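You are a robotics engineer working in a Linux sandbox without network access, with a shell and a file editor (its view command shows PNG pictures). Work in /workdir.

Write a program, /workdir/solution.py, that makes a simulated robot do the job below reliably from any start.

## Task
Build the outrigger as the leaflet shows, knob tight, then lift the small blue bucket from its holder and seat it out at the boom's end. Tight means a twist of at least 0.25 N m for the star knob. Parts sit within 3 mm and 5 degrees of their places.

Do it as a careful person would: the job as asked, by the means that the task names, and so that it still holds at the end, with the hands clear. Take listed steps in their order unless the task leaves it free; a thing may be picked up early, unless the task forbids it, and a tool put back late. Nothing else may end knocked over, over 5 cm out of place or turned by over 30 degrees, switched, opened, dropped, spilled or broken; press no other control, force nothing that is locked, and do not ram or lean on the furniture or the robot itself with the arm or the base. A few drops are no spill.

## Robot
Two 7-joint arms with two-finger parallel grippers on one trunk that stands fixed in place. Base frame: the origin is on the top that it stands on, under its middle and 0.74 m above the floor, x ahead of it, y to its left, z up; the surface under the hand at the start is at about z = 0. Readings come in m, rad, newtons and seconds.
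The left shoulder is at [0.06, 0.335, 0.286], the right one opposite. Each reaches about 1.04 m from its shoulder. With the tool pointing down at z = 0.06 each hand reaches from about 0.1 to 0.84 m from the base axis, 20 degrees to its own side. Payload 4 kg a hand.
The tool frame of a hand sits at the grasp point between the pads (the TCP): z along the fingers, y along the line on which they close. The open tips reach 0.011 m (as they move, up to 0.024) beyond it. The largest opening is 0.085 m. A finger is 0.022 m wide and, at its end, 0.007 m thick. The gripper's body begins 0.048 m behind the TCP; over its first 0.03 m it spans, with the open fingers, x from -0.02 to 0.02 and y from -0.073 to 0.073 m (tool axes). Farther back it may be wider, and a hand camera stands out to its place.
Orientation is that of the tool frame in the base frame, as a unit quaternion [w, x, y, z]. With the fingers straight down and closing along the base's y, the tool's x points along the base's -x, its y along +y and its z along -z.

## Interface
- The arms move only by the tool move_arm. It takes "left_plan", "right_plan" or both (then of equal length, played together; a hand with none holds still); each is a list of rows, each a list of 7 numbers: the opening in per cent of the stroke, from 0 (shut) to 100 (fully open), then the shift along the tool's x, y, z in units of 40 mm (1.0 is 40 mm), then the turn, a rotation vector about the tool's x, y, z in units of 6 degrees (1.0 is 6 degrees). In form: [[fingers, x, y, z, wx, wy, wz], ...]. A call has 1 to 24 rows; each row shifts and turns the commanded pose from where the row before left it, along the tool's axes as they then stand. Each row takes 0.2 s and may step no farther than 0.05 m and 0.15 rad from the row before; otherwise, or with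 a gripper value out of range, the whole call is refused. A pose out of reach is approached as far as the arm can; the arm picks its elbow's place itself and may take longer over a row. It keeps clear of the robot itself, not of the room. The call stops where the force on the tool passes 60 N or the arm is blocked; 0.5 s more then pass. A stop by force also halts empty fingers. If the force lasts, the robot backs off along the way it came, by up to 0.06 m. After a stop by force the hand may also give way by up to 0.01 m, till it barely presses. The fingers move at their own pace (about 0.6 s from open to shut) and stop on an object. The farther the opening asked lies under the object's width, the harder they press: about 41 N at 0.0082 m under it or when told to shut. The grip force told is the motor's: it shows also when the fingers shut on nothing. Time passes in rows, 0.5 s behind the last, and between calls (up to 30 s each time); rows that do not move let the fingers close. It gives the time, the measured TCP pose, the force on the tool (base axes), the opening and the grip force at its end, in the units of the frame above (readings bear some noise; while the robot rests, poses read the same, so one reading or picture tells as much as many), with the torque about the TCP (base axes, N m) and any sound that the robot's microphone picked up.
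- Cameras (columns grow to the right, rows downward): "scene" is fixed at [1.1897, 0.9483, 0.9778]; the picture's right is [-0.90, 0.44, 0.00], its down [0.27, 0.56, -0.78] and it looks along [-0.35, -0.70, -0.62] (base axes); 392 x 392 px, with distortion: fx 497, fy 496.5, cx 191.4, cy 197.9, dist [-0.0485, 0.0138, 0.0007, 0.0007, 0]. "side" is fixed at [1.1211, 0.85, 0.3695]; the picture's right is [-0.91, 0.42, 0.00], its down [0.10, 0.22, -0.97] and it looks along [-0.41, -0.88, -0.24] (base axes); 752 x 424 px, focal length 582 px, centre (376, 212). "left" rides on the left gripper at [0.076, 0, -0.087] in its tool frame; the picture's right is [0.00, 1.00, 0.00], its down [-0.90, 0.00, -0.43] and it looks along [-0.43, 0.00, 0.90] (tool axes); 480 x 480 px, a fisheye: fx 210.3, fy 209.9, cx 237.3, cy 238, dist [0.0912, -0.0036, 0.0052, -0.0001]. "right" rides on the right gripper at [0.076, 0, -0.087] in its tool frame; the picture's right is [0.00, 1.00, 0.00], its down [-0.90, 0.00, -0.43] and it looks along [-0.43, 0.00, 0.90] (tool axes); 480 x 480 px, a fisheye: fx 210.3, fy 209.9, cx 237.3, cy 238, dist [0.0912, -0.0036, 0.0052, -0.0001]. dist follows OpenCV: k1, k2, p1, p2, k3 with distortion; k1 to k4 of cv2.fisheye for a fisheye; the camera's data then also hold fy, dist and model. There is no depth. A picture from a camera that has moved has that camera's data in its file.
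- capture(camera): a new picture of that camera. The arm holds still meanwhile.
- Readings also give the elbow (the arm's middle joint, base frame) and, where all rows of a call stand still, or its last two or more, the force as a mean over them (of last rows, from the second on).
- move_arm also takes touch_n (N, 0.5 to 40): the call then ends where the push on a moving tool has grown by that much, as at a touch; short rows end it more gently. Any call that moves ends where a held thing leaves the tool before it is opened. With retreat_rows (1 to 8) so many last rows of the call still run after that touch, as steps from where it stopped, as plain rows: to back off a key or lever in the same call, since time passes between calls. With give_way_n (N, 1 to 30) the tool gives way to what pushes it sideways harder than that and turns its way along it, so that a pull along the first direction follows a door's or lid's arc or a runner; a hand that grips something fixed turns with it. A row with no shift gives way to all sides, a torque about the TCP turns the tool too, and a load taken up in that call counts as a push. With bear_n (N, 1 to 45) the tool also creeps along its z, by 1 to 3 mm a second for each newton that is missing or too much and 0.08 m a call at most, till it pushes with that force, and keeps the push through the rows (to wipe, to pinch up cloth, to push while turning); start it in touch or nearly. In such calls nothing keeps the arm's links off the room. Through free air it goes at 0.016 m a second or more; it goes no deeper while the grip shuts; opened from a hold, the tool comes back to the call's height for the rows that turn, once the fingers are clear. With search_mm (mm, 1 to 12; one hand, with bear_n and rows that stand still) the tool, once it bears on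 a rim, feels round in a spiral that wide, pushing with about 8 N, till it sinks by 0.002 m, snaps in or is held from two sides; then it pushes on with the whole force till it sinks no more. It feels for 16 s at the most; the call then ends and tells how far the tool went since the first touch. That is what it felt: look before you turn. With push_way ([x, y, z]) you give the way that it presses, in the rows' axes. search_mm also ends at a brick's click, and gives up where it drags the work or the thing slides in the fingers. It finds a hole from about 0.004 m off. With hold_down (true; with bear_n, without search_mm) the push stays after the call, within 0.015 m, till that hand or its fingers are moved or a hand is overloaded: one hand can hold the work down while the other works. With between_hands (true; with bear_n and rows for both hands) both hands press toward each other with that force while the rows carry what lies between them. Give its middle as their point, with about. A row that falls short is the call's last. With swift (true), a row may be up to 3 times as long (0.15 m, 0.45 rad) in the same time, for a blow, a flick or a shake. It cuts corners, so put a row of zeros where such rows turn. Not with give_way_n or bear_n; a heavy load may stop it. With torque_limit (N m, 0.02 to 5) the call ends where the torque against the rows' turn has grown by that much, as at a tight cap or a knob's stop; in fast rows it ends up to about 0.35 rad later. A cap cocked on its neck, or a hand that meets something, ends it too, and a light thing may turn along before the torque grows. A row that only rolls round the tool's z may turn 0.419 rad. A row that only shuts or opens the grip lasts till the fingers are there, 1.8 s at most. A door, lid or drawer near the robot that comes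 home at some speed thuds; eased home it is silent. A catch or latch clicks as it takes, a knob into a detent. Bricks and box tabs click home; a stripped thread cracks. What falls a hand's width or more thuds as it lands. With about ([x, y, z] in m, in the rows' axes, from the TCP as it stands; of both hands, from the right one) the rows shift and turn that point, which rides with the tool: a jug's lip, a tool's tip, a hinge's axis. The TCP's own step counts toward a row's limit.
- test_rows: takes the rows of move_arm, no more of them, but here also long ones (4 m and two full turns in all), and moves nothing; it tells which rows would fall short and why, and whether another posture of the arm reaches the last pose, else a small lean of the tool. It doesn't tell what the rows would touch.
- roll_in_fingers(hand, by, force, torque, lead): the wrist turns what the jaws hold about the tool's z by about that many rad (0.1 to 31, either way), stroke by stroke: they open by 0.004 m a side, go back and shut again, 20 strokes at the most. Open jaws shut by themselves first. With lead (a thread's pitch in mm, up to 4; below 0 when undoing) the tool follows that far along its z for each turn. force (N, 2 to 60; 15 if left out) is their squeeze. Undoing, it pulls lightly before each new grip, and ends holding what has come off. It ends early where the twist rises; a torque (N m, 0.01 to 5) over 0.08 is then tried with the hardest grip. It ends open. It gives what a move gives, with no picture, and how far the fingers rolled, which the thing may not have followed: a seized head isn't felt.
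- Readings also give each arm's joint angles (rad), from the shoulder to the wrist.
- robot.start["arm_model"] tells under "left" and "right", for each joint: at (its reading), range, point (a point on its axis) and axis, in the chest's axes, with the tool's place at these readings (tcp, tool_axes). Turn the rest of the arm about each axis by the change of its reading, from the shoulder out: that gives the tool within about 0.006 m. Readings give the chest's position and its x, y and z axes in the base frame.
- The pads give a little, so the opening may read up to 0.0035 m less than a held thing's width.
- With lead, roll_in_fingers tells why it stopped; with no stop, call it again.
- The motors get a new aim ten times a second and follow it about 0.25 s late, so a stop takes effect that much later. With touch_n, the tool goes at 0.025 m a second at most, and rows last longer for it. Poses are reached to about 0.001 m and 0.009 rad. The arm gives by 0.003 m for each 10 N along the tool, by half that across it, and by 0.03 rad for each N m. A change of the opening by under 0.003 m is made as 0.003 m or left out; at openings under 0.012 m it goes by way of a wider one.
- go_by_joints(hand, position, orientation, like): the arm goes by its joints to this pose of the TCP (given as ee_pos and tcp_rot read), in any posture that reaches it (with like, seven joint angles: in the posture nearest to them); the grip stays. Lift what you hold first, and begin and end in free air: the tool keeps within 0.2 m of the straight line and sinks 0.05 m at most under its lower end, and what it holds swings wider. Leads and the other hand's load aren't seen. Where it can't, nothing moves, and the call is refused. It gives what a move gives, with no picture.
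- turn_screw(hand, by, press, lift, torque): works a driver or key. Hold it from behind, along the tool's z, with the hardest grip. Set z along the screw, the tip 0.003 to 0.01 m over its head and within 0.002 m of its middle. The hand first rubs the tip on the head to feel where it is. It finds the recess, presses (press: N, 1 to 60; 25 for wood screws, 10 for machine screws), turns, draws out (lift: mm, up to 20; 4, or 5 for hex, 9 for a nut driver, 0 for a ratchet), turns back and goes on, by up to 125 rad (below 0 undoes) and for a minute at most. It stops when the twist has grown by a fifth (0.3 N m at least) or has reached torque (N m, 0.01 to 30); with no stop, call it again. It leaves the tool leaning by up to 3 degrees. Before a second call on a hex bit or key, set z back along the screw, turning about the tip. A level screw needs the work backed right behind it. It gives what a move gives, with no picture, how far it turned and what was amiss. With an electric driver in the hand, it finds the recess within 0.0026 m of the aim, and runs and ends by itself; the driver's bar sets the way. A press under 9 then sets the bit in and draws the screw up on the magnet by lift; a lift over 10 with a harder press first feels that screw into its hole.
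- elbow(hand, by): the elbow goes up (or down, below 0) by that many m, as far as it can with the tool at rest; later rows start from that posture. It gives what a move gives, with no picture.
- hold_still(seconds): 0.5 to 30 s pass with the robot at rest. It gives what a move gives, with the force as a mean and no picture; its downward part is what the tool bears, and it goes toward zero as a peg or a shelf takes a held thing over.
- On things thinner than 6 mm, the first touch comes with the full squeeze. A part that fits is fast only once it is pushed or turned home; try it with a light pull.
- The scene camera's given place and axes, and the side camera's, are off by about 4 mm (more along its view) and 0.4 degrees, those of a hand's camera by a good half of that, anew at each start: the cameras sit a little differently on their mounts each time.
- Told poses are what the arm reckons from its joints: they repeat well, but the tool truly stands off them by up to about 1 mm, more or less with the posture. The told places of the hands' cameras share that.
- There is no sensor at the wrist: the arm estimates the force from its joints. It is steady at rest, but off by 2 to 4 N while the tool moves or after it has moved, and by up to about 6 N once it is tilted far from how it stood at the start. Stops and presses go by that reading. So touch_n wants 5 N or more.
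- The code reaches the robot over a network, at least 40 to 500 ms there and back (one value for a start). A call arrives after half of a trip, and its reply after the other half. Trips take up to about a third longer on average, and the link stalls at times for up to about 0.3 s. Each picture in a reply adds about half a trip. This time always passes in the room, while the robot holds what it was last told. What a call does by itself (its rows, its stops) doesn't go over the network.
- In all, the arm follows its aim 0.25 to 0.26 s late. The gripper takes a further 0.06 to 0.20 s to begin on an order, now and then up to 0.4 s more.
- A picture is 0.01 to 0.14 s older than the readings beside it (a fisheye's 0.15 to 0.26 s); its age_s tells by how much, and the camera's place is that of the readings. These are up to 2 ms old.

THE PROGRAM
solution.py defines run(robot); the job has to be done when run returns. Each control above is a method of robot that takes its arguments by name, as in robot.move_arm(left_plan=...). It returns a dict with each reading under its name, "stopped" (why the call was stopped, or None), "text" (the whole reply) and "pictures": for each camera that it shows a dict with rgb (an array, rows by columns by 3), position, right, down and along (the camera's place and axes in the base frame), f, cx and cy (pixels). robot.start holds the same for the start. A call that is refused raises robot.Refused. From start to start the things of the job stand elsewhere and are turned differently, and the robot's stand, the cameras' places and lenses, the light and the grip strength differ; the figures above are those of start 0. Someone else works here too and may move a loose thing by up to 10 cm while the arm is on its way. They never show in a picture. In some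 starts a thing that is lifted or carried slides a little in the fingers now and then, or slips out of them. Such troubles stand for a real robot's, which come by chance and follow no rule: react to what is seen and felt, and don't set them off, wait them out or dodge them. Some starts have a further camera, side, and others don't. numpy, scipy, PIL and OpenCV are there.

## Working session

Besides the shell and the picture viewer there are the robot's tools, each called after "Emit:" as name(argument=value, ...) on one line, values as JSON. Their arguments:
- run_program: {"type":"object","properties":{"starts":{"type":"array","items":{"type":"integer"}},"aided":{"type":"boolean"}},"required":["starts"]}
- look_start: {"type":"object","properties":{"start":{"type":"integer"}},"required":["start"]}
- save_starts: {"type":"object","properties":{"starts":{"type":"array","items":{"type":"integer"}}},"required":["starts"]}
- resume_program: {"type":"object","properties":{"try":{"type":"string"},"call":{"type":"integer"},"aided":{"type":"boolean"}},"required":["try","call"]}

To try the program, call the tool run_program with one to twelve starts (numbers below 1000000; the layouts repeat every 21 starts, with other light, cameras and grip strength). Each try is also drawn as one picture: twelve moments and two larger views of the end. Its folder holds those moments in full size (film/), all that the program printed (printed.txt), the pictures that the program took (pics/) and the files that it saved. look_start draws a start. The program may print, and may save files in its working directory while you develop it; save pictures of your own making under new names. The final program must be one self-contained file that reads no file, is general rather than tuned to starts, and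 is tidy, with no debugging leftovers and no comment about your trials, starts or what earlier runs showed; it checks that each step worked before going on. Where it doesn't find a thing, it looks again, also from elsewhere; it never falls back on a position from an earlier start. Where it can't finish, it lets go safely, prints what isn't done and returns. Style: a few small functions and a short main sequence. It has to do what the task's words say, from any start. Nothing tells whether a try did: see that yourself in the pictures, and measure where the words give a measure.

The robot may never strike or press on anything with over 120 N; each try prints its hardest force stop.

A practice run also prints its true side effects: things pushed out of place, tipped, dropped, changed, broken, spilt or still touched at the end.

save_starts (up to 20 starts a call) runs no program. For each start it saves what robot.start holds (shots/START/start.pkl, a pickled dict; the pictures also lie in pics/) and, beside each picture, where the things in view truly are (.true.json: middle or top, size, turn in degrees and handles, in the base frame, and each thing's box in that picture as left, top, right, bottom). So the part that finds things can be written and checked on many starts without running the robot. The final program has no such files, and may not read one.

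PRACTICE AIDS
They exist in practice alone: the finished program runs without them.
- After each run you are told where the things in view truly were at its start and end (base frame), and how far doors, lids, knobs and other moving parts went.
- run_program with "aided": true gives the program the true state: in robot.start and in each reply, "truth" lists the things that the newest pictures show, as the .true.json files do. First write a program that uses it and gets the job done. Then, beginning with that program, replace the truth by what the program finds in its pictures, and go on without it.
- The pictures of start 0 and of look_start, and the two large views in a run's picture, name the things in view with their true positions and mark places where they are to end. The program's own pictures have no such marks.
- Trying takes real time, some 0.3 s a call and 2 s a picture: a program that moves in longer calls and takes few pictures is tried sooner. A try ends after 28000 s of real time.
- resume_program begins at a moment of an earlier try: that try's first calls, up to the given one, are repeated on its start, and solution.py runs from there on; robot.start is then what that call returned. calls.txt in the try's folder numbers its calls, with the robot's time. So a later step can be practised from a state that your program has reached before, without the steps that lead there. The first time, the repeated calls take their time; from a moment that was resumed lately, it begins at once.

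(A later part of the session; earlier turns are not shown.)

```bash
cd /workdir && wc -l src/*.py && cat src/a_geom.py src/b_shapes.py
```

```text
   68 src/a_geom.py
  147 src/b_shapes.py
  128 src/c_view.py
  118 src/d_find.py
  131 src/e_arm.py
  156 src/f_plan.py
  127 src/g_bench.py
  250 src/h_job.py
 1125 total
import collections
import contextlib
import copy
import functools
import itertools

import cv2
import numpy as np
from scipy.spatial.transform import Rotation

UP = np.array([0.0, 0.0, 1.0])
inv = np.linalg.inv


class Trouble(Exception):
    """A step did not go as it should."""


# ---------------------------------------------------------------- poses

def frame(x=0.0, y=0.0, z=0.0, yaw=0.0, pitch=0.0, roll=0.0):
    """A 4x4 pose from a place (m) and turns about z, y and x (degrees)."""
    pose = np.eye(4)
    pose[:3, :3] = Rotation.from_euler("ZYX", [yaw, pitch, roll], degrees=True).as_matrix()
    pose[:3, 3] = x, y, z
    return pose


def nudge(step):
    """A 4x4 pose from a shift and a rotation vector."""
    pose = np.eye(4)
    pose[:3, :3] = Rotation.from_rotvec(step[3:]).as_matrix()
    pose[:3, 3] = step[:3]
    return pose


def difference(a, b):
    """The shift and rotation vector that lead from pose a to pose b, in a's axes."""
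    step = inv(a) @ b
    return np.r_[step[:3, 3], Rotation.from_matrix(step[:3, :3]).as_rotvec()]


def apply(pose, points):
    """The points moved by a pose, or by each of a stack of poses."""
    return points @ np.swapaxes(pose[..., :3, :3], -1, -2) + (pose[:, None, :3, 3] if pose.ndim > 2 else pose[:3, 3])


def raised(pose, height):
    return frame(z=height) @ pose


def length(vectors):
    return np.linalg.norm(vectors, axis=-1)


def unit(vectors):
    return vectors / (length(vectors)[..., None] + 1e-12)


def apart(a, b):
    return length(a[..., :3, 3] - b[..., :3, 3])


def turns(count):
    return [frame(yaw=360 * k / count) for k in range(count)]


DOWN = frame(roll=180)
# ---------------------------------------------------------------- shapes

def polygon(corners, z, step=0.003):
    """Points all round a polygon at height z."""
    corners = np.array(corners, float)[:, :2]
    sides = [np.linspace(a, b, max(1, round(length(b - a) / step)), endpoint=False)
             for a, b in zip(corners, np.roll(corners, -1, 0)) if length(b - a) > 1e-6]
    return np.insert(np.vstack(sides), 2, z, axis=1)


def circle(x, y, radius, z, count=24):
    angle = np.arange(count) * 2 * np.pi / count
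    return np.c_[x + radius * np.cos(angle), y + radius * np.sin(angle), np.full(count, z)]


def block(x, y, long, wide, foot, top, radius=0.0):
    """An upright box with rounded corners: its middle, the half sizes of its core, and the radius."""
    return np.array([x, y, (foot + top) / 2, long / 2 - radius, wide / 2 - radius, (top - foot) / 2, radius])


def post(x, y, radius, foot, top):
    return block(x, y, 2 * radius, 2 * radius, foot, top, radius)


def rims(solid, margin=0.0, step=0.003):
    """Points round the top and round the foot of a block."""
    x, y, z, a, b, c, radius = solid
    arcs = [circle(x + u * a, y + v * b, radius + margin, 0)[np.arange(6 * k, 6 * k + 7) % 24]
            for k, (u, v) in enumerate([(1, 1), (-1, 1), (-1, -1), (1, -1)])]
    return polygon(np.vstack(arcs), z + c, step), polygon(np.vstack(arcs), z - c, step)


def gaps(points, solids):
    """How far points (their last axis but one runs over the solids) lie from blocks."""
    x, y, z = np.moveaxis(np.maximum(abs(points - solids[:, :3]) - solids[:, 3:6], 0), -1, 0)
    return np.hypot(np.maximum(np.hypot(x, y) - solids[:, 6], 0), z)


def segments(loop):
    return np.stack([loop, np.roll(loop, -1, 0)], 1)


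def silhouette(top, bottom, eye):
    """The outline of a solid with these two rims, as short segments."""
    facing = (np.cross(bottom - top, np.roll(top, -1, 0) - top) * (eye - top)).sum(1) > 0
    above, below = eye[2] > top[0, 2], eye[2] < bottom[0, 2]
    lines = [segments(top)[facing != above][:, ::1 if above else -1],
             segments(bottom)[facing != below][:, ::-1 if below else 1]]
    for k in np.flatnonzero(facing != np.roll(facing, 1)):
        side = segments(np.linspace(top[k], bottom[k], int(length(top[k] - bottom[k]) / 0.003) + 2))[:-1]
        lines.append(side if facing[k] else side[:, ::-1])
    return np.vstack(lines)


class Shape:
    """A rigid thing: the blocks that it fills, and the edges that show in pictures.

    Each edge is a flat loop or a pair of rims, with a tint: the mix of red, green, blue and redness
    that is larger inside it than outside (all zero: any change of colour counts)."""

    def __init__(self, solids, edges=()):
        self.solids, self.edges = np.array(solids), edges
        self.hulls = [np.vstack(rims(solid, step=0.012)) for solid in solids]
        self.skin = np.unique(np.vstack(self.hulls).round(3), axis=0)
        self.radius = length(self.skin[:, :2]).max()

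    def outline(self, eye):
        lines = [silhouette(*edge, eye) if isinstance(edge, tuple) else segments(edge)[:len(edge) * (eye[2] > edge[0, 2])]
                 for edge, _ in self.edges]
        return np.vstack(lines), np.repeat([tint for _, tint in self.edges], [len(line) for line in lines], 0)


ANY, DARK, PALE = (0, 0, 0, 0), (-0.7, -0.5, -0.3, 0), (0, 0.4, 0.9, 0)
RED, ORANGE, YELLOW, BLUE = (0, 0, 0, 100), (1.2, -1.2, 0, 0), (0.5, 0.5, -1, 0), (-0.8, 0, 0.8, 0)
PLATE, LABEL = block(0, 0, 0.219, 0.083, 0, 0.012), block(0.02, -0.0305, 0.07, 0.0155, 0, 0.012)
RISER, BOOM = block(0, 0, 0.19, 0.036, 0, 0.032), block(0, 0, 0.31, 0.034, 0, 0.012)
STRIP, SLEEVE = block(0, 0, 0.2, 0.05, 0, 0.01), post(0, 0, 0.0079, 0, 0.058)
CROSS = [block(0, 0, 0.17, 0.024, 0, 0.014, 0.008), block(0, 0, 0.024, 0.17, 0, 0.014, 0.008), post(0, 0, 0.0275, 0, 0.014)]
PINS = circle(0, 0, 0.0742, 0.014, 4)
# The bucket's hanging handle is the first half of this ring, a point for each degree.
HANDLE = apply(frame(z=0.12, yaw=3, roll=25), circle(0, 0, 1, 0, 360) * (0.086, -0.094, 0))


def make_shapes():
    """The things on the table, each with its origin in the middle of its underside."""
    lobes = circle(0, 0, 0.0173 + 0.0029 * abs(np.cos(np.arange(48) * np.pi / 8)) ** 3, 0.017, 48)
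    arm = np.array([(24.7, -12, 0), (77, -12, 0), (82.7, -9.7, 0), (85, -4, 0), (85, 4, 0), (82.7, 9.7, 0), (77, 12, 0),
                    (24.7, 12, 0), (19.5, 19.5, 0)]) / 1000
    cross = np.vstack([apply(turn, arm) for turn in turns(4)])
    sheet = apply(frame(y=-0.0965, roll=60), polygon([(-0.21, 0), (0.21, 0), (0.21, 0.304), (-0.21, 0.304)], 0, 0.01))
    return {
        "plate": Shape([PLATE, post(-0.045, 0, 0.004, 0, 0.079), post(0.045, 0, 0.004, 0, 0.0595)],
                       [(rims(PLATE)[0], PALE), (rims(LABEL)[0], YELLOW)]),
        "riser": Shape([RISER], [(rims(RISER), DARK)] + [(circle(x, 0, 0.0045, 0.032), DARK) for x in (-0.045, 0.045)]),
        "boom": Shape([BOOM, block(0.135, 0, 0.016, 0.016, 0.012, 0.025)],
                      [(rims(BOOM)[0], ANY)] + [(circle(x, 0, 0.0045, 0.012), DARK) for x in (-0.115, -0.025)]),
        "knob": Shape([post(0, 0, 0.02, 0, 0.018)],
                      [((lobes, lobes - 0.012 * UP), RED), (circle(0, 0, 0.004, 0.018), DARK)]),
        "cross": Shape(CROSS + [post(x, y, 0.003, 0.014, 0.048) for x, y, _ in PINS],
                       [((polygon(cross, 0.014), polygon(cross, 0)), ORANGE), (rims(block(0, 0, 0.0166, 0.0166, 0, 0.014))[0], DARK)]),
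        "sleeve": Shape([SLEEVE], [(rims(SLEEVE), DARK), (circle(0, 0, 0.0036, 0.058), DARK)]),
        "bucket": Shape([post(0, 0, 0.064, 0, 0.05), post(0, 0, 0.071, 0.05, 0.095), post(0, 0, 0.08, 0.095, 0.136)]
                        + [post(x, y, 0.007, z - 0.006, z + 0.006) for x, y, z in HANDLE[:181:18]],
                        [((circle(0, 0, 0.079, 0.135, 96), circle(0, 0, 0.079, 0.131, 96)), BLUE)]),
        "holder": Shape([block(0, 0, 0.17, 0.17, 0, 0.014), post(0, 0, 0.07, 0, 0.059)]
                        + [post(x, y, 0.008, 0, 0.059) for radius in (0.078, 0.093) for x, y, _ in circle(0, 0, radius, 0, 8)[1::2]]),
        "strip": Shape([STRIP, block(0, 0, 0.16, 0.008, 0, 0.026)], [(rims(STRIP)[0], PALE)]),
        "leaflet": Shape([block(0, z / 3.5, 0.42, 0.193 - z / 1.75, z, z + 0.0265) for z in np.arange(10) * 0.0265], [(sheet, PALE)]),
        "lying sleeve": Shape([block(0, 0, 0.058, 0.0158, 0, 0.0158)]),
    }


SHAPES = make_shapes()

# Straight edges of the open gripper's outline in its own camera (tool frame, mm; one half).
JAW_EDGES = np.array([
    [11.0, -47.34, 7.73, 11.0, -41.44, 7.41], [8.67, -42.6, 11.21, -8.23, -42.6, 11.37],
    [-11.0, -42.6, 6.38, -11.0, -42.6, -21.16], [6.86, -55.95, -22.36, 6.96, -55.79, -2.42],
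    [12.31, -69.54, -69.72, 12.02, -73.42, -41.86], [16.68, -30.34, -47.59, 16.6, -20.63, -58.92],
    [17.21, -28.14, -68.35, 17.19, -37.51, -57.35], [-11.43, -58.44, -64.63, -11.37, -61.61, -39.83],
    [10.5, -12.24, -48.26, 10.26, -6.99, -48.22], [8.05, -37.36, -73.95, 8.19, -31.24, -65.58]]) / 1000
CAMERA_MOUNT = frame(0.0757, 0, -0.0867, pitch=-25.48) @ frame(yaw=90)


class Jaws:
    def outline(self, eye):
        half = np.vstack([segments(np.linspace(edge[3:], edge[:3], 9))[:-1] for edge in JAW_EDGES])
        lines = np.vstack([half, half[:, ::-1] * (1, -1, 1)])
        return lines, np.tile(DARK, (len(lines), 1))


def tip_reach(width):
    """How far the finger tips stand out beyond the TCP at this opening."""
    return np.sqrt(0.057 ** 2 - (width / 2 - 0.0056) ** 2) - 0.0325


@functools.cache
def gripper_pieces(width):
    """Points on the edges of the gripper's convex pieces at this opening, in the tool frame."""
    y, z = width / 2, tip_reach(width)
    sections = [(0.011, [(y, z), (y + 0.007, z), (y + 0.0135, z - 0.014), (y + 0.0135, z - 0.04), (y, z - 0.038)]),
                (0.0175, [(y, z - 0.049), (y + 0.006, z - 0.043), (y + 0.014, z - 0.049), (0.02, -0.085), (0.005, -0.085)]),
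                (0.0125, [(y + 0.008, z - 0.04), (y + 0.035, z - 0.042), (0.064 + y / 4, -0.075), (0.03, -0.1)]),
                (0.02, [(0, -0.06), (0.016, -0.06), (0.045, -0.08), (0.045, -0.1), (0, -0.1)]),
                (0.011, [(0, -0.048), (0.0125, -0.048), (0.0125, -0.08), (0, -0.08)])]
    return [np.vstack([np.roll(polygon(corners, x, 0.009), 1, 1) for x in (-half, 0, half)]) * (1, side, 1)
            for half, corners in sections for side in (-1, 1)]
```

```bash
cd /workdir && cat src/c_view.py src/d_find.py
```

```text
# ---------------------------------------------------------------- pictures

# Colours as logarithms of green, red / green and blue / green, each less that of the table top.
TONES = [("table", 0, 0, 0), ("table", -0.55, 0.02, -0.02), ("table", 0.1, -0.08, 0.1), ("floor", 0, -0.17, 0.03),
         ("dark", -0.4, -0.25, 0.27), ("dark", -1.2, -0.1, 0.13), ("pale", 0.4, -0.25, 0.27), ("pale", 0.8, -0.22, 0.2),
         ("red", -0.7, 0.8, 0.18), ("red", -0.2, 0.4, 0.2), ("orange", 0.1, 0.38, -0.33), ("orange", -0.5, 0.5, -0.4),
         ("blue", 0, -0.8, 0.57), ("yellow", 0.55, -0.1, -0.55), ("wood", 0.52, -0.1, 0)]


def table_tone(tones):
    """The table top's tone: the reddest of the browns that are common in a picture."""
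    browns = tones[(abs(tones - (4.5, 0.26, -0.3)) < (1.0, 0.17, 0.22)).all(1)]
    if len(browns) < 100:
        return np.array([4.5, 0.27, -0.3])
    tone = np.median(browns[browns[:, 1] >= np.percentile(browns[:, 1], 85)], 0)
    for _ in range(6):
        tone = np.average(browns, 0, np.exp(-length((browns - tone) / (0.6, 0.04, 0.06)) ** 2))
    return tone


def sample(image, pixels, how=cv2.INTER_LINEAR):
    return cv2.remap(image, (pixels if pixels.ndim > 2 else pixels[None]).astype(np.float32), None, how)


class View:
    """A picture with the pose of its camera and a mask of what is not hidden in it."""

    def __init__(self, picture, pose=None):
        self.picture, self.pose, self.labels = picture, pose, None
        self.rgb = cv2.GaussianBlur(picture["rgb"].astype(np.float32), (0, 0), 0.6)
        if pose is None:
            self.pose = np.eye(4)
            self.pose[:3] = np.array([picture[key] for key in ("right", "down", "along", "position")]).T
        rows, columns = np.indices(self.rgb.shape[:2])
        lens = 258 if picture.get("model") == "fisheye" else np.inf
        self.clear = np.float32(np.hypot(columns - picture["cx"], rows - picture["cy"]) < lens)

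    def pixels(self, points):
        picture = self.picture
        x, y, z = np.moveaxis(apply(inv(self.pose), points), -1, 0)
        off = np.hypot(x, y) + 1e-9
        angle = np.arctan2(off, z)
        k = picture.get("dist", np.zeros(4))
        if picture.get("model") == "fisheye":
            radius = angle * np.polyval([*k[::-1], 1], np.minimum(angle, 1.5) ** 2)
        else:
            slope = np.tan(np.minimum(angle, 0.9))
            radius = slope * np.polyval([k[1], k[0], 1], slope ** 2)
        return np.stack([picture["f"] * x / off * radius + picture["cx"] - 0.5,
                         picture.get("fy", picture["f"]) * y / off * radius + picture["cy"] - 0.5], -1)

    def behind(self, hulls):
        """A copy in which convex bodies, given by points on their edges, are masked."""
        view = copy.copy(self)
        view.clear = self.clear.copy()
        for points in hulls:
            hull = cv2.convexHull(self.pixels(points).round().astype(np.int32))
            cv2.fillConvexPoly(view.clear, hull, 0)
            cv2.polylines(view.clear, [hull], True, 0, 2)
        return view

    def shows(self, colours):
        """An image that is 1 where the picture has one of these colours and -1 elsewhere."""
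        if self.labels is None:
            red, green, blue = np.moveaxis(np.log(self.rgb + 2), -1, 0)
            tones = np.dstack([green, red - green, blue - green])
            tones -= table_tone(tones[self.clear > 0][::7])
            self.labels = np.argmin([((tones - np.float32(tone[1:])) ** 2) @ np.float32([0.09, 1, 1]) for tone in TONES], 0)
        return np.float32([1 if tone[0] in colours else -1 for tone in TONES])[self.labels]


def edge_offsets(view, where, outward, tint, reach):
    """How many pixels outward of each point the picture's edge lies, and how clear it is (0 to 1)."""
    steps = np.arange(-reach - 1, reach + 1.1, 0.25)
    line = where[:, None] + steps[:, None] * outward[:, None]
    across = outward[:, None, ::-1] * (1, -1)
    rgb = abs(sum(sample(view.rgb, line + k * across, cv2.INTER_CUBIC) for k in (-1, 0, 1)) / 3)
    tinted = (np.dstack([rgb, np.log((rgb[..., 0] + 10) / (rgb[..., 1] + 10))]) * tint[:, None]).sum(2)
    light = rgb ** 2 / (2 * rgb.mean(1, keepdims=True) + 1)
    strength = np.where(tint.any(1)[:, None], tinted[:, :-4] - tinted[:, 4:], length(light[:, :-4] - light[:, 4:]))
    before, here, after = strength[:, :-2], strength[:, 1:-1], strength[:, 2:]
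    peaks = np.where((here >= before) & (here > after), here, 0)
    best = np.arange(len(where)), np.argmax(np.minimum(peaks, 60) * np.exp(-(steps[3:-3] / reach) ** 2), 1)
    fine = 0.125 * (before - after)[best] / np.minimum((before - 2 * here + after)[best], -1e-3)
    return steps[3:-3][best[1]] + fine.clip(-0.25, 0.25), ((peaks[best] - 3) / 12).clip(0, 1)


def edge_rows(view, shape, pose, reach):
    """A row for each bit of a shape's outline in view: its offset, its clarity, its slopes by the pose."""
    lines, tint = shape.outline(apply(inv(pose), view.pose[:3, 3]))
    ends = view.pixels(apply(pose, lines))
    shown = sample(view.clear, ends.mean(1))[0] > 0.99
    if not shown.any():
        return np.zeros((0, 8))
    lines, tint, ends = lines[shown], tint[shown], ends[shown]
    where, outward = ends.mean(1), unit(ends[:, 1] - ends[:, 0])[:, ::-1] * (-1, 1)
    moved = [view.pixels(apply(pose @ nudge(1e-5 * axis), lines)).mean(1) for axis in np.eye(6)]
    return np.column_stack([*edge_offsets(view, where, outward, tint, reach), ((moved - where) * outward).sum(2).T / 1e-5])


def fit(views, shape, pose, spread, reaches=(6, 4, 2.5, 1.5)):
    """Lays a shape's edges on those of pictures, from a pose known to within spread (m, rad).

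    A seventh unknown takes up the part of a pixel by which blur swells or shrinks the whole outline.
    Gives the pose and the share of the outline in view that was found there."""
    step, spread = np.zeros(7), np.array([*spread, 0.4])
    for reach in reaches:
        rows = np.vstack([np.zeros((0, 8))] + [edge_rows(view, shape, pose @ nudge(step[:6]), reach) for view in views])
        if len(rows) < 15:
            return pose, 0.0
        offset, clarity, slopes, change = rows[:, 0] - step[6], rows[:, 1], np.c_[rows[:, 2:], np.ones(len(rows))], np.zeros(7)
        for tolerance in np.array([1, 0.5, 0.3, 0.2, 0.2]) * reach:
            weight = 4 * clarity / (1 + ((offset - slopes @ change) / tolerance) ** 2)
            change = np.linalg.solve(slopes.T @ (slopes * weight[:, None]) + np.diag(spread ** -2),
                                     slopes.T @ (weight * offset) - step / spread ** 2)
        step += change
    return pose @ nudge(step[:6]), np.mean((clarity > 0.1) & (abs(offset - slopes @ change) < 0.7))


def best_fit(views, shape, guesses, spread, **how):
    return max((fit(views, shape, guess, spread, **how) for guess in guesses), key=lambda found: found[1])


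def camera_mount(picture):
    """Where a hand's camera truly sits in the tool frame, from the open jaws in its picture."""
    guesses = [inv(CAMERA_MOUNT @ frame(z=z)) for z in (-0.004, 0, 0.004)]
    tool, share = best_fit([View(picture, np.eye(4))], Jaws(), guesses, [0.003] * 6, reaches=(9, 6, 4, 2.5, 1.5))
    return inv(tool) if share > 0.5 else CAMERA_MOUNT
# ---------------------------------------------------------------- finding things

CELL = 0.004
LYING = frame(-0.029, 0, 0.0079, pitch=90)
FLAT = (0.004, 0.004, 0.00005, 0.0002, 0.0002, 0.05)
# How things look from afar: their colours, the heights at which to slice them, the turns (degrees) to try.
LOOKS = {"plate": ("pale yellow", [0.0119], range(0, 180, 5)),
         "leaflet": ("pale", [0.001], range(0, 360, 4)),
         "bucket": ("blue", [0.1, 0.135], [0]),
         "strip": ("wood", [0.0099], range(0, 180, 5)),
         "cross": ("orange red", [0.01], range(0, 90, 6)),
         "knob": ("red", [0.012], [0]),
         "boom": ("pale dark", [0.01], range(0, 180, 3)),
         "riser": ("dark", [0.01, 0.028], range(0, 180, 5)),
         "sleeve": ("dark", [0.015, 0.03, 0.05], [0]),
         "lying sleeve": ("dark", [0.008], range(0, 180, 12))}

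# What colours leave open: which way round a thing lies, how the knob's lobes stand, whether the bucket is in its holder.
GUESSES = {"plate": turns(2), "boom": turns(2), "knob": turns(18)[:3], "bucket": [frame(z=0.014), frame()]}
# Coloured spots that tell how a thing is turned: the plate's label; the handle, its hinges and the wall beside them.
MARKS = {"plate": [("yellow", rims(LABEL, -0.004)[0])],
         "bucket": [("pale", HANDLE[:181:3]), ("pale", HANDLE[[-1, 181]]), ("blue", HANDLE[[-4, 184]])]}


class Thing:
    def __init__(self, name, pose, shape=None):
        self.name, self.pose, self.shape, self.seated = name, pose, shape or SHAPES[name], False

    def hulls(self):
        return [apply(self.pose, hull) for hull in self.shape.hulls]

    def lies(self):
        return abs(self.pose[2, 2]) < 0.5

    def covers(self, point, margin=0.0):
        """Whether a point lies over or under the thing."""
        local = apply(inv(self.pose), point)
        return gaps(np.c_[np.tile(local[:2], (len(self.shape.solids), 1)), self.shape.solids[:, 2]], self.shape.solids).min() <= margin

    def refit(self, views, spread=None, guesses=(np.eye(4),), **how):
        """Corrects the pose by the nearest pictures; gives the share of the outline that was found."""
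        if spread is None:
            spread = np.take(FLAT, (2, 1, 0, 5, 4, 3)) if self.lies() else FLAT
        nearest = sorted(views, key=lambda view: apart(view.pose, self.pose))[:3]
        self.pose, share = best_fit(nearest, self.shape, [self.pose @ guess for guess in guesses], spread, **how)
        return share


def grid(centre, span):
    steps = CELL * np.arange(-round(span / CELL), round(span / CELL) + 1)
    return np.stack(np.meshgrid(centre[0] + steps, centre[1] + steps, [0.0], indexing="ij"), -1)[:, :, 0]


def evidence(views, points, colours):
    """From 1 to -1: whether the pictures show these colours at the points. Near pictures count more."""
    total, weights = 0, 1e4
    for view in views:
        pixels = view.pixels(points)
        weight = sample(view.clear, pixels) * (view.picture["f"] / length(points - view.pose[:3, 3])) ** 2
        total, weights = total + weight * sample(view.shows(colours), pixels), weights + weight
    return np.float32(total / weights)


@functools.cache
def stencil(shape, z, yaw):
    """Weights that are positive inside a slice of a shape and negative just round it."""
    cells = apply(frame(z=z, yaw=-yaw), grid((0, 0), shape.radius + 0.02))
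    gap = gaps(cells[:, :, None], shape.solids).min(2)
    inside, around = gap == 0, (gap > 0.004) & (gap < 0.016)
    return np.float32(inside / inside.sum() - around / around.sum()) / 2


def likely_places(views, name, centre, span):
    """The poses on the table where a thing's colours fit, the best first, each with a score up to 1."""
    colours, heights, yaws = LOOKS[name]
    cells = grid(centre, span)
    layers = [evidence(views, cells + z * UP, colours) for z in heights]
    scores = np.array([np.mean([cv2.filter2D(layer, -1, stencil(SHAPES[name], z, yaw), borderType=cv2.BORDER_CONSTANT)
                                for z, layer in zip(heights, layers)], 0) for yaw in yaws])
    best = scores.max(0)
    while best.max() > 0.2:
        cell = np.unravel_index(best.argmax(), best.shape)
        yield frame(*cells[cell], yaws[scores[:, cell[0], cell[1]].argmax()]), best[cell]
        best[length(cells - cells[cell]) < max(0.018, SHAPES[name].radius / 5)] = -1


def recognise(views, look, pose, known):
    """The thing that shows at a likely place, standing on whatever is there, and how well it fits."""
    thing = Thing(look.split()[-1], pose @ LYING if look == "lying sleeve" else pose)
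    if look == "leaflet":
        return thing, thing.refit(views, (0.02, 0.02, *FLAT[2:5], 0.1), turns(2), reaches=(16, 10, 6, 3, 2))
    floors = [other.shape.solids[0, 5] * 2 for other in known if other.name in ("plate", "strip") and other.covers(pose[:3, 3])]
    thing.pose = raised(thing.pose, max(floors, default=0))
    return thing, thing.refit(views, guesses=GUESSES.get(look, turns(1)))


def taken(point, things):
    """Whether a point lies in one of these things, the flat ones aside."""
    return any(gaps(apply(inv(thing.pose), point), thing.shape.solids).min() < 0.004
               for thing in things if thing.name not in ("plate", "strip", "holder"))


def candidates(views, name, centre, span, known):
    """(Score, thing) for all that looks like a thing of one kind round a centre, the best first."""
    found = []
    for look in [look for look in LOOKS if look.endswith(name)]:
        places = (place for place in likely_places(views, look, centre, span) if not taken(place[0][:3, 3], known))
        for pose, score in itertools.islice(places, {"leaflet": 16, "sleeve": 10}.get(look, 6)):
            thing, share = recognise(views, look, pose, known)
            found.append((score * share, thing))
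    return sorted(found, key=lambda pair: -pair[0])


def turn_to_marks(views, thing, count):
    """Turns a thing about its axis, in count steps, to where the pictures show its marks."""
    poses = thing.pose @ np.array(turns(count))
    scores = sum(evidence(views, apply(poses, points), colours).mean(1) for colours, points in MARKS[thing.name])
    thing.pose = poses[scores.argmax()]
```

```bash
cd /workdir && cat src/e_arm.py src/f_plan.py
```

```text
# ---------------------------------------------------------------- arms

UPPER, FORE, HAND, REACH, STROKE = 0.421, 0.314, 0.3095, 0.722, 0.085
ROW = np.r_[[0.04] * 3, [np.radians(6)] * 3]


def stepped(waypoints, to_pose, pace=1.0):
    """Poses a row apart that lead through waypoints, starting and ending gently."""
    fine = np.vstack([np.linspace(a, b, 12) for a, b in zip(waypoints, waypoints[1:])])
    poses = [to_pose(point) for point in fine]
    steps = np.array([difference(a, b) for a, b in zip(poses, poses[1:])])
    way = np.r_[0, np.cumsum(np.maximum(length(steps[:, :3]) / 0.035, length(steps[:, 3:]) / 0.11) / pace + 1e-9)]
    speeds = np.minimum(np.arange(1, np.ceil(way[-1]) + 3), 3)
    marks = np.cumsum(np.minimum(speeds, speeds[::-1]))
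    return [to_pose(np.array([np.interp(mark, way, column) for column in fine.T])) for mark in marks * way[-1] / marks[-1]]


class Arm:
    """One arm: its readings, the pose that it was last told (aim), and what it holds."""

    def __init__(self, robot, side):
        self.robot, self.side, self.opening, self.load = robot, side, 100, None
        model = robot.start["arm_model"][side]
        self.shoulder = np.array([*model["point"][0][:2], robot.start["chest position"][2]])
        self.winding = np.sign(model["axis"][0][2])
        self.mount = camera_mount(robot.start["pictures"][side])
        self.read(robot.start)

    def read(self, reply):
        self.tool = self.aim = frame(*reply[self.side + "_ee_pos"])
        self.tool[:3, :3] = Rotation.from_quat(np.roll(reply[self.side + "_tcp_rot"], -1)).as_matrix()
        self.width, self.elbow, self.joints = (reply[f"{self.side}_{key}"] for key in ("gripper_width", "elbow", "joint angles"))
        self.stopped = reply["stopped"] or ""

    def play(self, poses, **how):
        """Moves through poses and comes to rest, unless the robot stops on the way."""
        poses = poses + [poses[-1]] * 3
        for part in np.array_split(poses, -(-len(poses) // 24)):
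            rows = [[self.opening, *(difference(a, b) / ROW).tolist()] for a, b in zip([self.aim, *part], part)]
            self.read(self.robot.move_arm(**{self.side + "_plan": rows}, **how))
            miss = difference(self.tool, part[-1])
            if self.stopped or "bear_n" in how:
                return
            if "touch_n" in how or length(miss[:3]) < 0.001 and length(miss[3:]) < 0.0045:
                self.aim = part[-1]
            elif length(miss[:3]) > 0.008 or length(miss[3:]) > 0.03:
                raise Trouble(f"the {self.side} arm fell short")

    def slide(self, target, pace=0.4, **how):
        """Moves straight to a pose."""
        start = self.aim
        self.play(stepped([np.zeros(6), difference(start, target)], lambda step: start @ nudge(step), pace), **how)

    def grip(self, opening):
        self.opening = opening
        self.play([self.aim])

    def posture(self, pose):
        """A pose as the wrist's bearing and distance from the shoulder, the height, and the tool's twist and lean."""
        x, y, _ = pose[:3, 3] - HAND * pose[:3, 2] - self.shoulder
        bearing = np.degrees(np.arctan2(y, x))
        angles = Rotation.from_matrix((frame(yaw=-bearing) @ pose @ DOWN)[:3, :3]).as_euler("ZYX", degrees=True)
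        return np.array([bearing, np.hypot(x, y), pose[2, 3], *angles])

    def posture_now(self):
        posture = self.posture(self.aim)
        posture[3] += 360 * round((self.winding * np.degrees(self.joints[6]) - posture[3]) / 360)
        return posture

    def pose(self, posture):
        bearing, radius, z, twist, pitch, roll = posture
        pose = frame(*self.shoulder, bearing) @ frame(radius, 0, 0, twist, pitch, roll) @ DOWN @ frame(z=HAND)
        pose[2, 3] = z
        return pose

    def above(self, pose, rise):
        """The pose raised, with the wrist drawn in as far as that needs."""
        posture = self.posture(raised(pose, rise))
        height = self.links(pose)[2][2] + rise - self.shoulder[2]
        posture[1] = min(posture[1], np.sqrt(max((REACH - 0.001) ** 2 - height ** 2, 0)))
        return self.pose(posture)

    def links(self, pose):
        """Shoulder, raised elbow and wrist for a pose of the tool."""
        wrist = pose[:3, 3] - HAND * pose[:3, 2]
        span, way = length(wrist - self.shoulder), unit(wrist - self.shoulder)
        along = min((span ** 2 + UPPER ** 2 - FORE ** 2) / (2 * span), UPPER)
        return self.shoulder, self.shoulder + along * way + np.sqrt(UPPER ** 2 - along ** 2) * unit(UP - way * way[2]), wrist

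    def reaches(self, pose):
        shoulder, elbow, wrist = self.links(pose)
        bend = unit(wrist - elbow) @ pose[:3, 2]
        return 0.28 < length(wrist - shoulder) < REACH and length((wrist - shoulder)[:2]) > 0.2 and bend > -0.35

    def strain(self, pose):
        """How awkward a pose is for the arm: stretched, folded, near the other arm, twisted, leaning or with a straight wrist."""
        if pose[2, 2] > -0.3 or not self.reaches(pose):
            return np.inf
        bearing, _, _, twist, _, _ = self.posture(pose)
        if max(abs(twist), abs(bearing)) > 150:
            return np.inf
        shoulder, elbow, wrist = self.links(pose)
        span, bend = length(wrist - shoulder), np.cross(unit(wrist - elbow), pose[:3, 2]) @ unit(np.cross(UP, wrist - shoulder))
        crowding = 0.21 - length((wrist - shoulder * (1, -1, 1))[:2])
        return 40 * max(span - 0.69, 0.35 - span, crowding, 0) + (twist / 150) ** 4 + 2 * (1 + pose[2, 2]) + 8 * max(0.3 - bend, 0)

    def bulk(self, pose):
        """Balls (x, y, z, radius) that fill the arm's links, the hand's body and its camera."""
        shoulder, elbow, wrist = self.links(pose)
        links = np.vstack([np.linspace(shoulder, elbow, 8)[3:], np.linspace(elbow, wrist, 6)[1:]])
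        hand = apply(pose, np.array([(0, 0, -z) for z in (0.125, 0.155, 0.185, 0.22, 0.26)] + [(0.072, 0, -0.1)]))
        return np.c_[np.vstack([links, hand]), [0.065] * 10 + [0.044] * 5 + [0.033]]

    def mirrored(self):
        """Whether the arm reaches backward over its shoulder, which leaves its first joint little room."""
        return abs(self.winding * np.degrees(self.joints[0]) - self.posture(self.tool)[0]) > 80

    def face_forward(self):
        bearing, _, _, twist, _, _ = self.winding * np.radians(self.posture_now())
        orientation = np.roll(Rotation.from_matrix(self.tool[:3, :3]).as_quat(), 1)
        self.read(self.robot.go_by_joints(hand=self.side, position=self.tool[:3, 3].tolist(), orientation=orientation.tolist(),
                                          like=[bearing, 0.4, 0, 1.4, 0, 1.3, twist]))

    def raise_elbow(self):
        if self.elbow[2] < self.links(self.tool)[1][2] - 0.03:
            self.read(self.robot.elbow(hand=self.side, by=0.25))

    def look(self, picture=None):
        """What the hand's camera sees past the gripper."""
        picture = picture or self.robot.capture(camera=self.side)["pictures"][self.side]
        return View(picture, self.tool @ self.mount).behind([apply(self.tool, piece) for piece in gripper_pieces(self.width)])
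# ---------------------------------------------------------------- keeping clear

HEIGHTS = (0, 0.08, 0.11, 0.14, 0.17, 0.21, 0.26, 0.29, 0.32, 0.36, 0.41, 0.46)
# A detour: the share of the sweep at which it turns, and the wrist's distance from the shoulder there.
DETOURS = list(itertools.product((0.5, 0.25, 0.75, 0, 1), (None, 0.55, 0.48, 0.62, 0.69, 0.41, 0.33)))
# Ways to travel, the best first: room at the ends, least height, berth round the bucket, pace, detours.
Care = collections.namedtuple("Care", "room floor berth pace detours")
CARES = [Care(0.02, 0.1, 0.11, 1.0, DETOURS[:1]), Care(0.012, 0.1, 0.11, 0.6, DETOURS),
         Care(0.003, 0.045, 0.095, 0.4, DETOURS), Care(0.003, 0.045, 0.0, 0.4, DETOURS)]
# Where an idle hand may wait: the wrist's distance from the shoulder and the tool's height.
RESTS = [(0.36, 0.34), (0.42, 0.46), (0.55, 0.38)]


class Obstacles:
    def __init__(self, things):
        self.solids = np.vstack([thing.shape.solids for thing in things])
        self.frames = inv(np.array([thing.pose for thing in things for _ in thing.shape.solids]))

    def distances(self, points):
        return gaps(np.swapaxes(apply(self.frames, points), 0, 1), self.solids).min(1)

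    def clearance(self, arm, pose, points):
        """The least gap round the arm at this pose, and round points that ride with its tool."""
        balls = arm.bulk(pose)
        return min((self.distances(balls[:, :3]) - balls[:, 3]).min(), self.distances(apply(pose, points)).min())


def finger_points(width):
    return np.vstack(gripper_pieces(width))


def arm_as_thing(arm):
    balls = np.vstack([arm.bulk(arm.tool), [*arm.tool[:3, 3] - 0.04 * arm.tool[:3, 2], 0.07]])
    return Thing("arm", np.eye(4), Shape([post(x, y, r, z - r, z + r) for x, y, z, r in balls]))


def route(arm, target, obstacles, lowest=0.0, mouth=None):
    """The lowest way up, across and down to a pose that keeps the arm and its load clear of things.

    The load goes round the bucket's mouth if it can: what fell in there could not be fetched out."""
    points = finger_points(max(arm.width, arm.opening * STROKE / 100))
    load = apply(arm.held, arm.load.shape.skin) if arm.load else np.zeros((0, 3))
    points, ends, start, goal = np.vstack([points, load]), (arm.aim, target), arm.posture_now(), arm.posture(target)
    spare = [max(obstacles.clearance(arm, end, points) - 0.003, -1e-6) for end in ends]

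    def passes(pose, care):
        need = min(0.02, *[care.room + length((pose - end)[:2, 3]) / 10 for end in ends])
        return (arm.reaches(pose) and apply(pose, points)[:, 2].min() > care.floor
                and (mouth is None or (length(apply(pose, load)[:, :2] - mouth) > care.berth).all())
                and obstacles.clearance(arm, pose, points) > need)

    for care, height in itertools.product(CARES, HEIGHTS):
        first, last = (arm.posture(arm.above(end, max(0, max(height, lowest) - end[2, 3]))) for end in ends)
        first[3] = start[3]
        if all(obstacles.clearance(arm, pose, points) > min(room, care.room)
               for leg, room in zip(([start, first], [last, goal]), spare) for pose in stepped(leg, arm.pose)):
            for share, radius in care.detours:
                via = first + share * (last - first)
                via[1] = radius or via[1]
                if all(passes(pose, care) for pose in stepped([first, via, last], arm.pose)[1:]):
                    return stepped([start, first, via, last, goal], arm.pose, min(care.pace, 0.7 if arm.load else 1.0))
    raise Trouble(f"there is no clear way for the {arm.side} arm")


def separation(a, b):
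    return (length(a[:, None, :3] - b[:, :3]) - a[:, 3:] - b[:, 3]).min()


def make_way(arm, swept, obstacles):
    """Takes an idle arm out of the space that the other one is about to sweep; tells whether it could."""
    if separation(arm.bulk(arm.tool), swept) > 0.1 and arm.tool[2, 3] > 0.28:
        return True
    bearings = np.sign(arm.shoulder[1]) * np.arange(-75, 136, 15)
    rests = [arm.pose((bearing, radius, z, 0, 0, 0)) for bearing in bearings for radius, z in RESTS]
    for rest in sorted(rests, key=lambda pose: apart(pose, arm.tool) / 20 - min(separation(arm.bulk(pose), swept), 0.2)):
        if separation(arm.bulk(rest), swept) > 0.03 and obstacles.clearance(arm, rest, finger_points(STROKE)) > 0.03:
            with contextlib.suppress(Trouble):
                arm.play(route(arm, rest, obstacles, 0.32))
                return not arm.stopped
    return False


# ---------------------------------------------------------------- choosing a grasp

WIDTHS = {"riser": 0.036, "boom": 0.034, "knob": 0.04, "cross": 0.024, "sleeve": 0.0158, "bucket": 0.0087}
SYMMETRY = {"riser": 2, "boom": 1, "knob": 72, "cross": 4, "sleeve": 36, "bucket": 1}
# How far the line of closing may slope on a flat part (degrees): as a rule, and at need.
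ROLLS = {"riser": (9, 13), "boom": (9, 13), "cross": (0, 8), "knob": (0, 4)}
# Where the finger tips go on each part (the camera is on the side of x), and how little that is liked.
HOLDS = {"riser": [(frame(x, 0, 0.007), 15 * abs(x)) for x in (0, -0.025, 0.025, -0.05, 0.05)],
         "boom": [(frame(x, 0, 0.0015, yaw), 50 * abs(x - 0.003) + (yaw == 0) / 2)
                  for x in (0.003, -0.007, 0.013, -0.017, 0.023) for yaw in (180, 0)],
         "knob": [(frame(z=0.004), 0)],
         "cross": [(frame(0.045, 0, 0.003, yaw), (yaw == 0) * 1.5) for yaw in (180, 0)],
         "sleeve": [(frame(z=0.038), 0)],
         "bucket": [(frame(yaw=turn) @ frame(0, 0.072, 0.107, roll=-8.5) @ frame(yaw=yaw), abs(turn) / 150)
                    for turn in (-60, -40, -20, 0, 20, 40, 60, 160, 180, -160) for yaw in (0, 180)]}
Plan = collections.namedtuple("Plan", "cost arm thing pick place held")


def open_width(name):
    return WIDTHS[name] + (0.034 if name == "bucket" else 0.018)


def grasp_at(hold, width, lean=0, roll=0):
    """The tool's pose when its lowest finger tip is level with a hold, leaning away from its camera."""
    pose = frame(roll=roll) @ frame(pitch=-lean) @ DOWN @ frame(z=-0.015)
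    return hold @ raised(pose, -apply(pose, finger_points(width))[:, 2].min())


def grasps(thing, fine):
    """The ways to hold a part, in coarse or fine steps: the tool's pose in the part's frame, and a cost."""
    width, leans = WIDTHS[thing.name], range(-25, 66, 5) if fine else (0, 10, 20, 30, 40, 50, -15)
    if thing.lies():
        return [(inv(LYING) @ grasp_at(frame(x, 0, 0.0012, 180), width, lean, roll), 40 * (0.014 - x) + abs(roll) / 12)
                for x in (0.014, 0, -0.014) for lean in (leans if fine else (0, 15, 35, 45, 55)) for roll in (0, -12, 12)]
    most = ROLLS.get(thing.name, (0, 0))[fine]
    return [(grasp_at(hold, width, lean, roll), cost + abs(roll) / 2.5 + abs(lean) / 40)
            for hold, cost in HOLDS[thing.name] for lean in leans for roll in {0, *range(-most, most + 1, 2)}]


def lift_for(thing):
    """How far a part has to go straight up to be free of what it stands on."""
    return 0.06 if thing.pose[2, 3] > 0.009 else 0.02


def best_pose(arm, options, rise, points, obstacles):
    """Of (cost, pose) options, cheapest first, the best one where the hand has room to come and go."""
    best = np.inf, None
    for cost, pose in options:
        if cost < best[0] and obstacles.clearance(arm, pose, points) > 0.0005 and (arm.bulk(pose) @ (0, 0, 1, -1)).min() > 0:
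            room = min(obstacles.clearance(arm, raised(pose, z), points) for z in (0.008, 0.03, rise))
            if room > 0.003:
                best = min(best, (cost + 120 * max(0.016 - room, 0), pose), key=lambda option: option[0])
    return best


def plan_move(arms, thing, seats, entry, obstacles, fine=False):
    """The arm and the grasp that best take a part to one of its (pose, cost) seats, or None."""
    def in_reach(arm, poses, rise):
        costs = [(cost + max(arm.strain(pose), arm.strain(raised(pose, rise))), pose) for pose, cost in poses]
        return sorted((option for option in costs if option[0] < np.inf), key=lambda option: option[0])

    aspects = [np.eye(4), inv(LYING) @ frame(yaw=180) @ LYING] if thing.lies() else turns(SYMMETRY[thing.name])
    lift, points, best, least = lift_for(thing), finger_points(open_width(thing.name)), None, np.inf
    options = [(in_reach(arm, [(thing.pose @ aspect @ grasp, cost) for aspect in aspects], lift), arm, grasp)
               for grasp, cost in grasps(thing, fine) for arm in arms]
    for picks, arm, grasp in sorted((option for option in options if option[0]), key=lambda option: option[0][0][0]):
        if picks[0][0] > least - 0.4:
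            break
        pick_cost, pick = best_pose(arm, picks, max(lift, 0.05), points, obstacles)
        places = in_reach(arm, [(seat @ grasp, pick_cost + cost) for seat, cost in seats if pick_cost < least], entry)
        cost, place = best_pose(arm, [option for option in places if option[0] < least], entry + 0.03, points, obstacles)
        if cost < least:
            best, least = Plan(cost, arm, thing, pick, place, inv(grasp) if thing.lies() else inv(pick) @ thing.pose), cost
    return best if best or fine else plan_move(arms, thing, seats, entry, obstacles, True)
```

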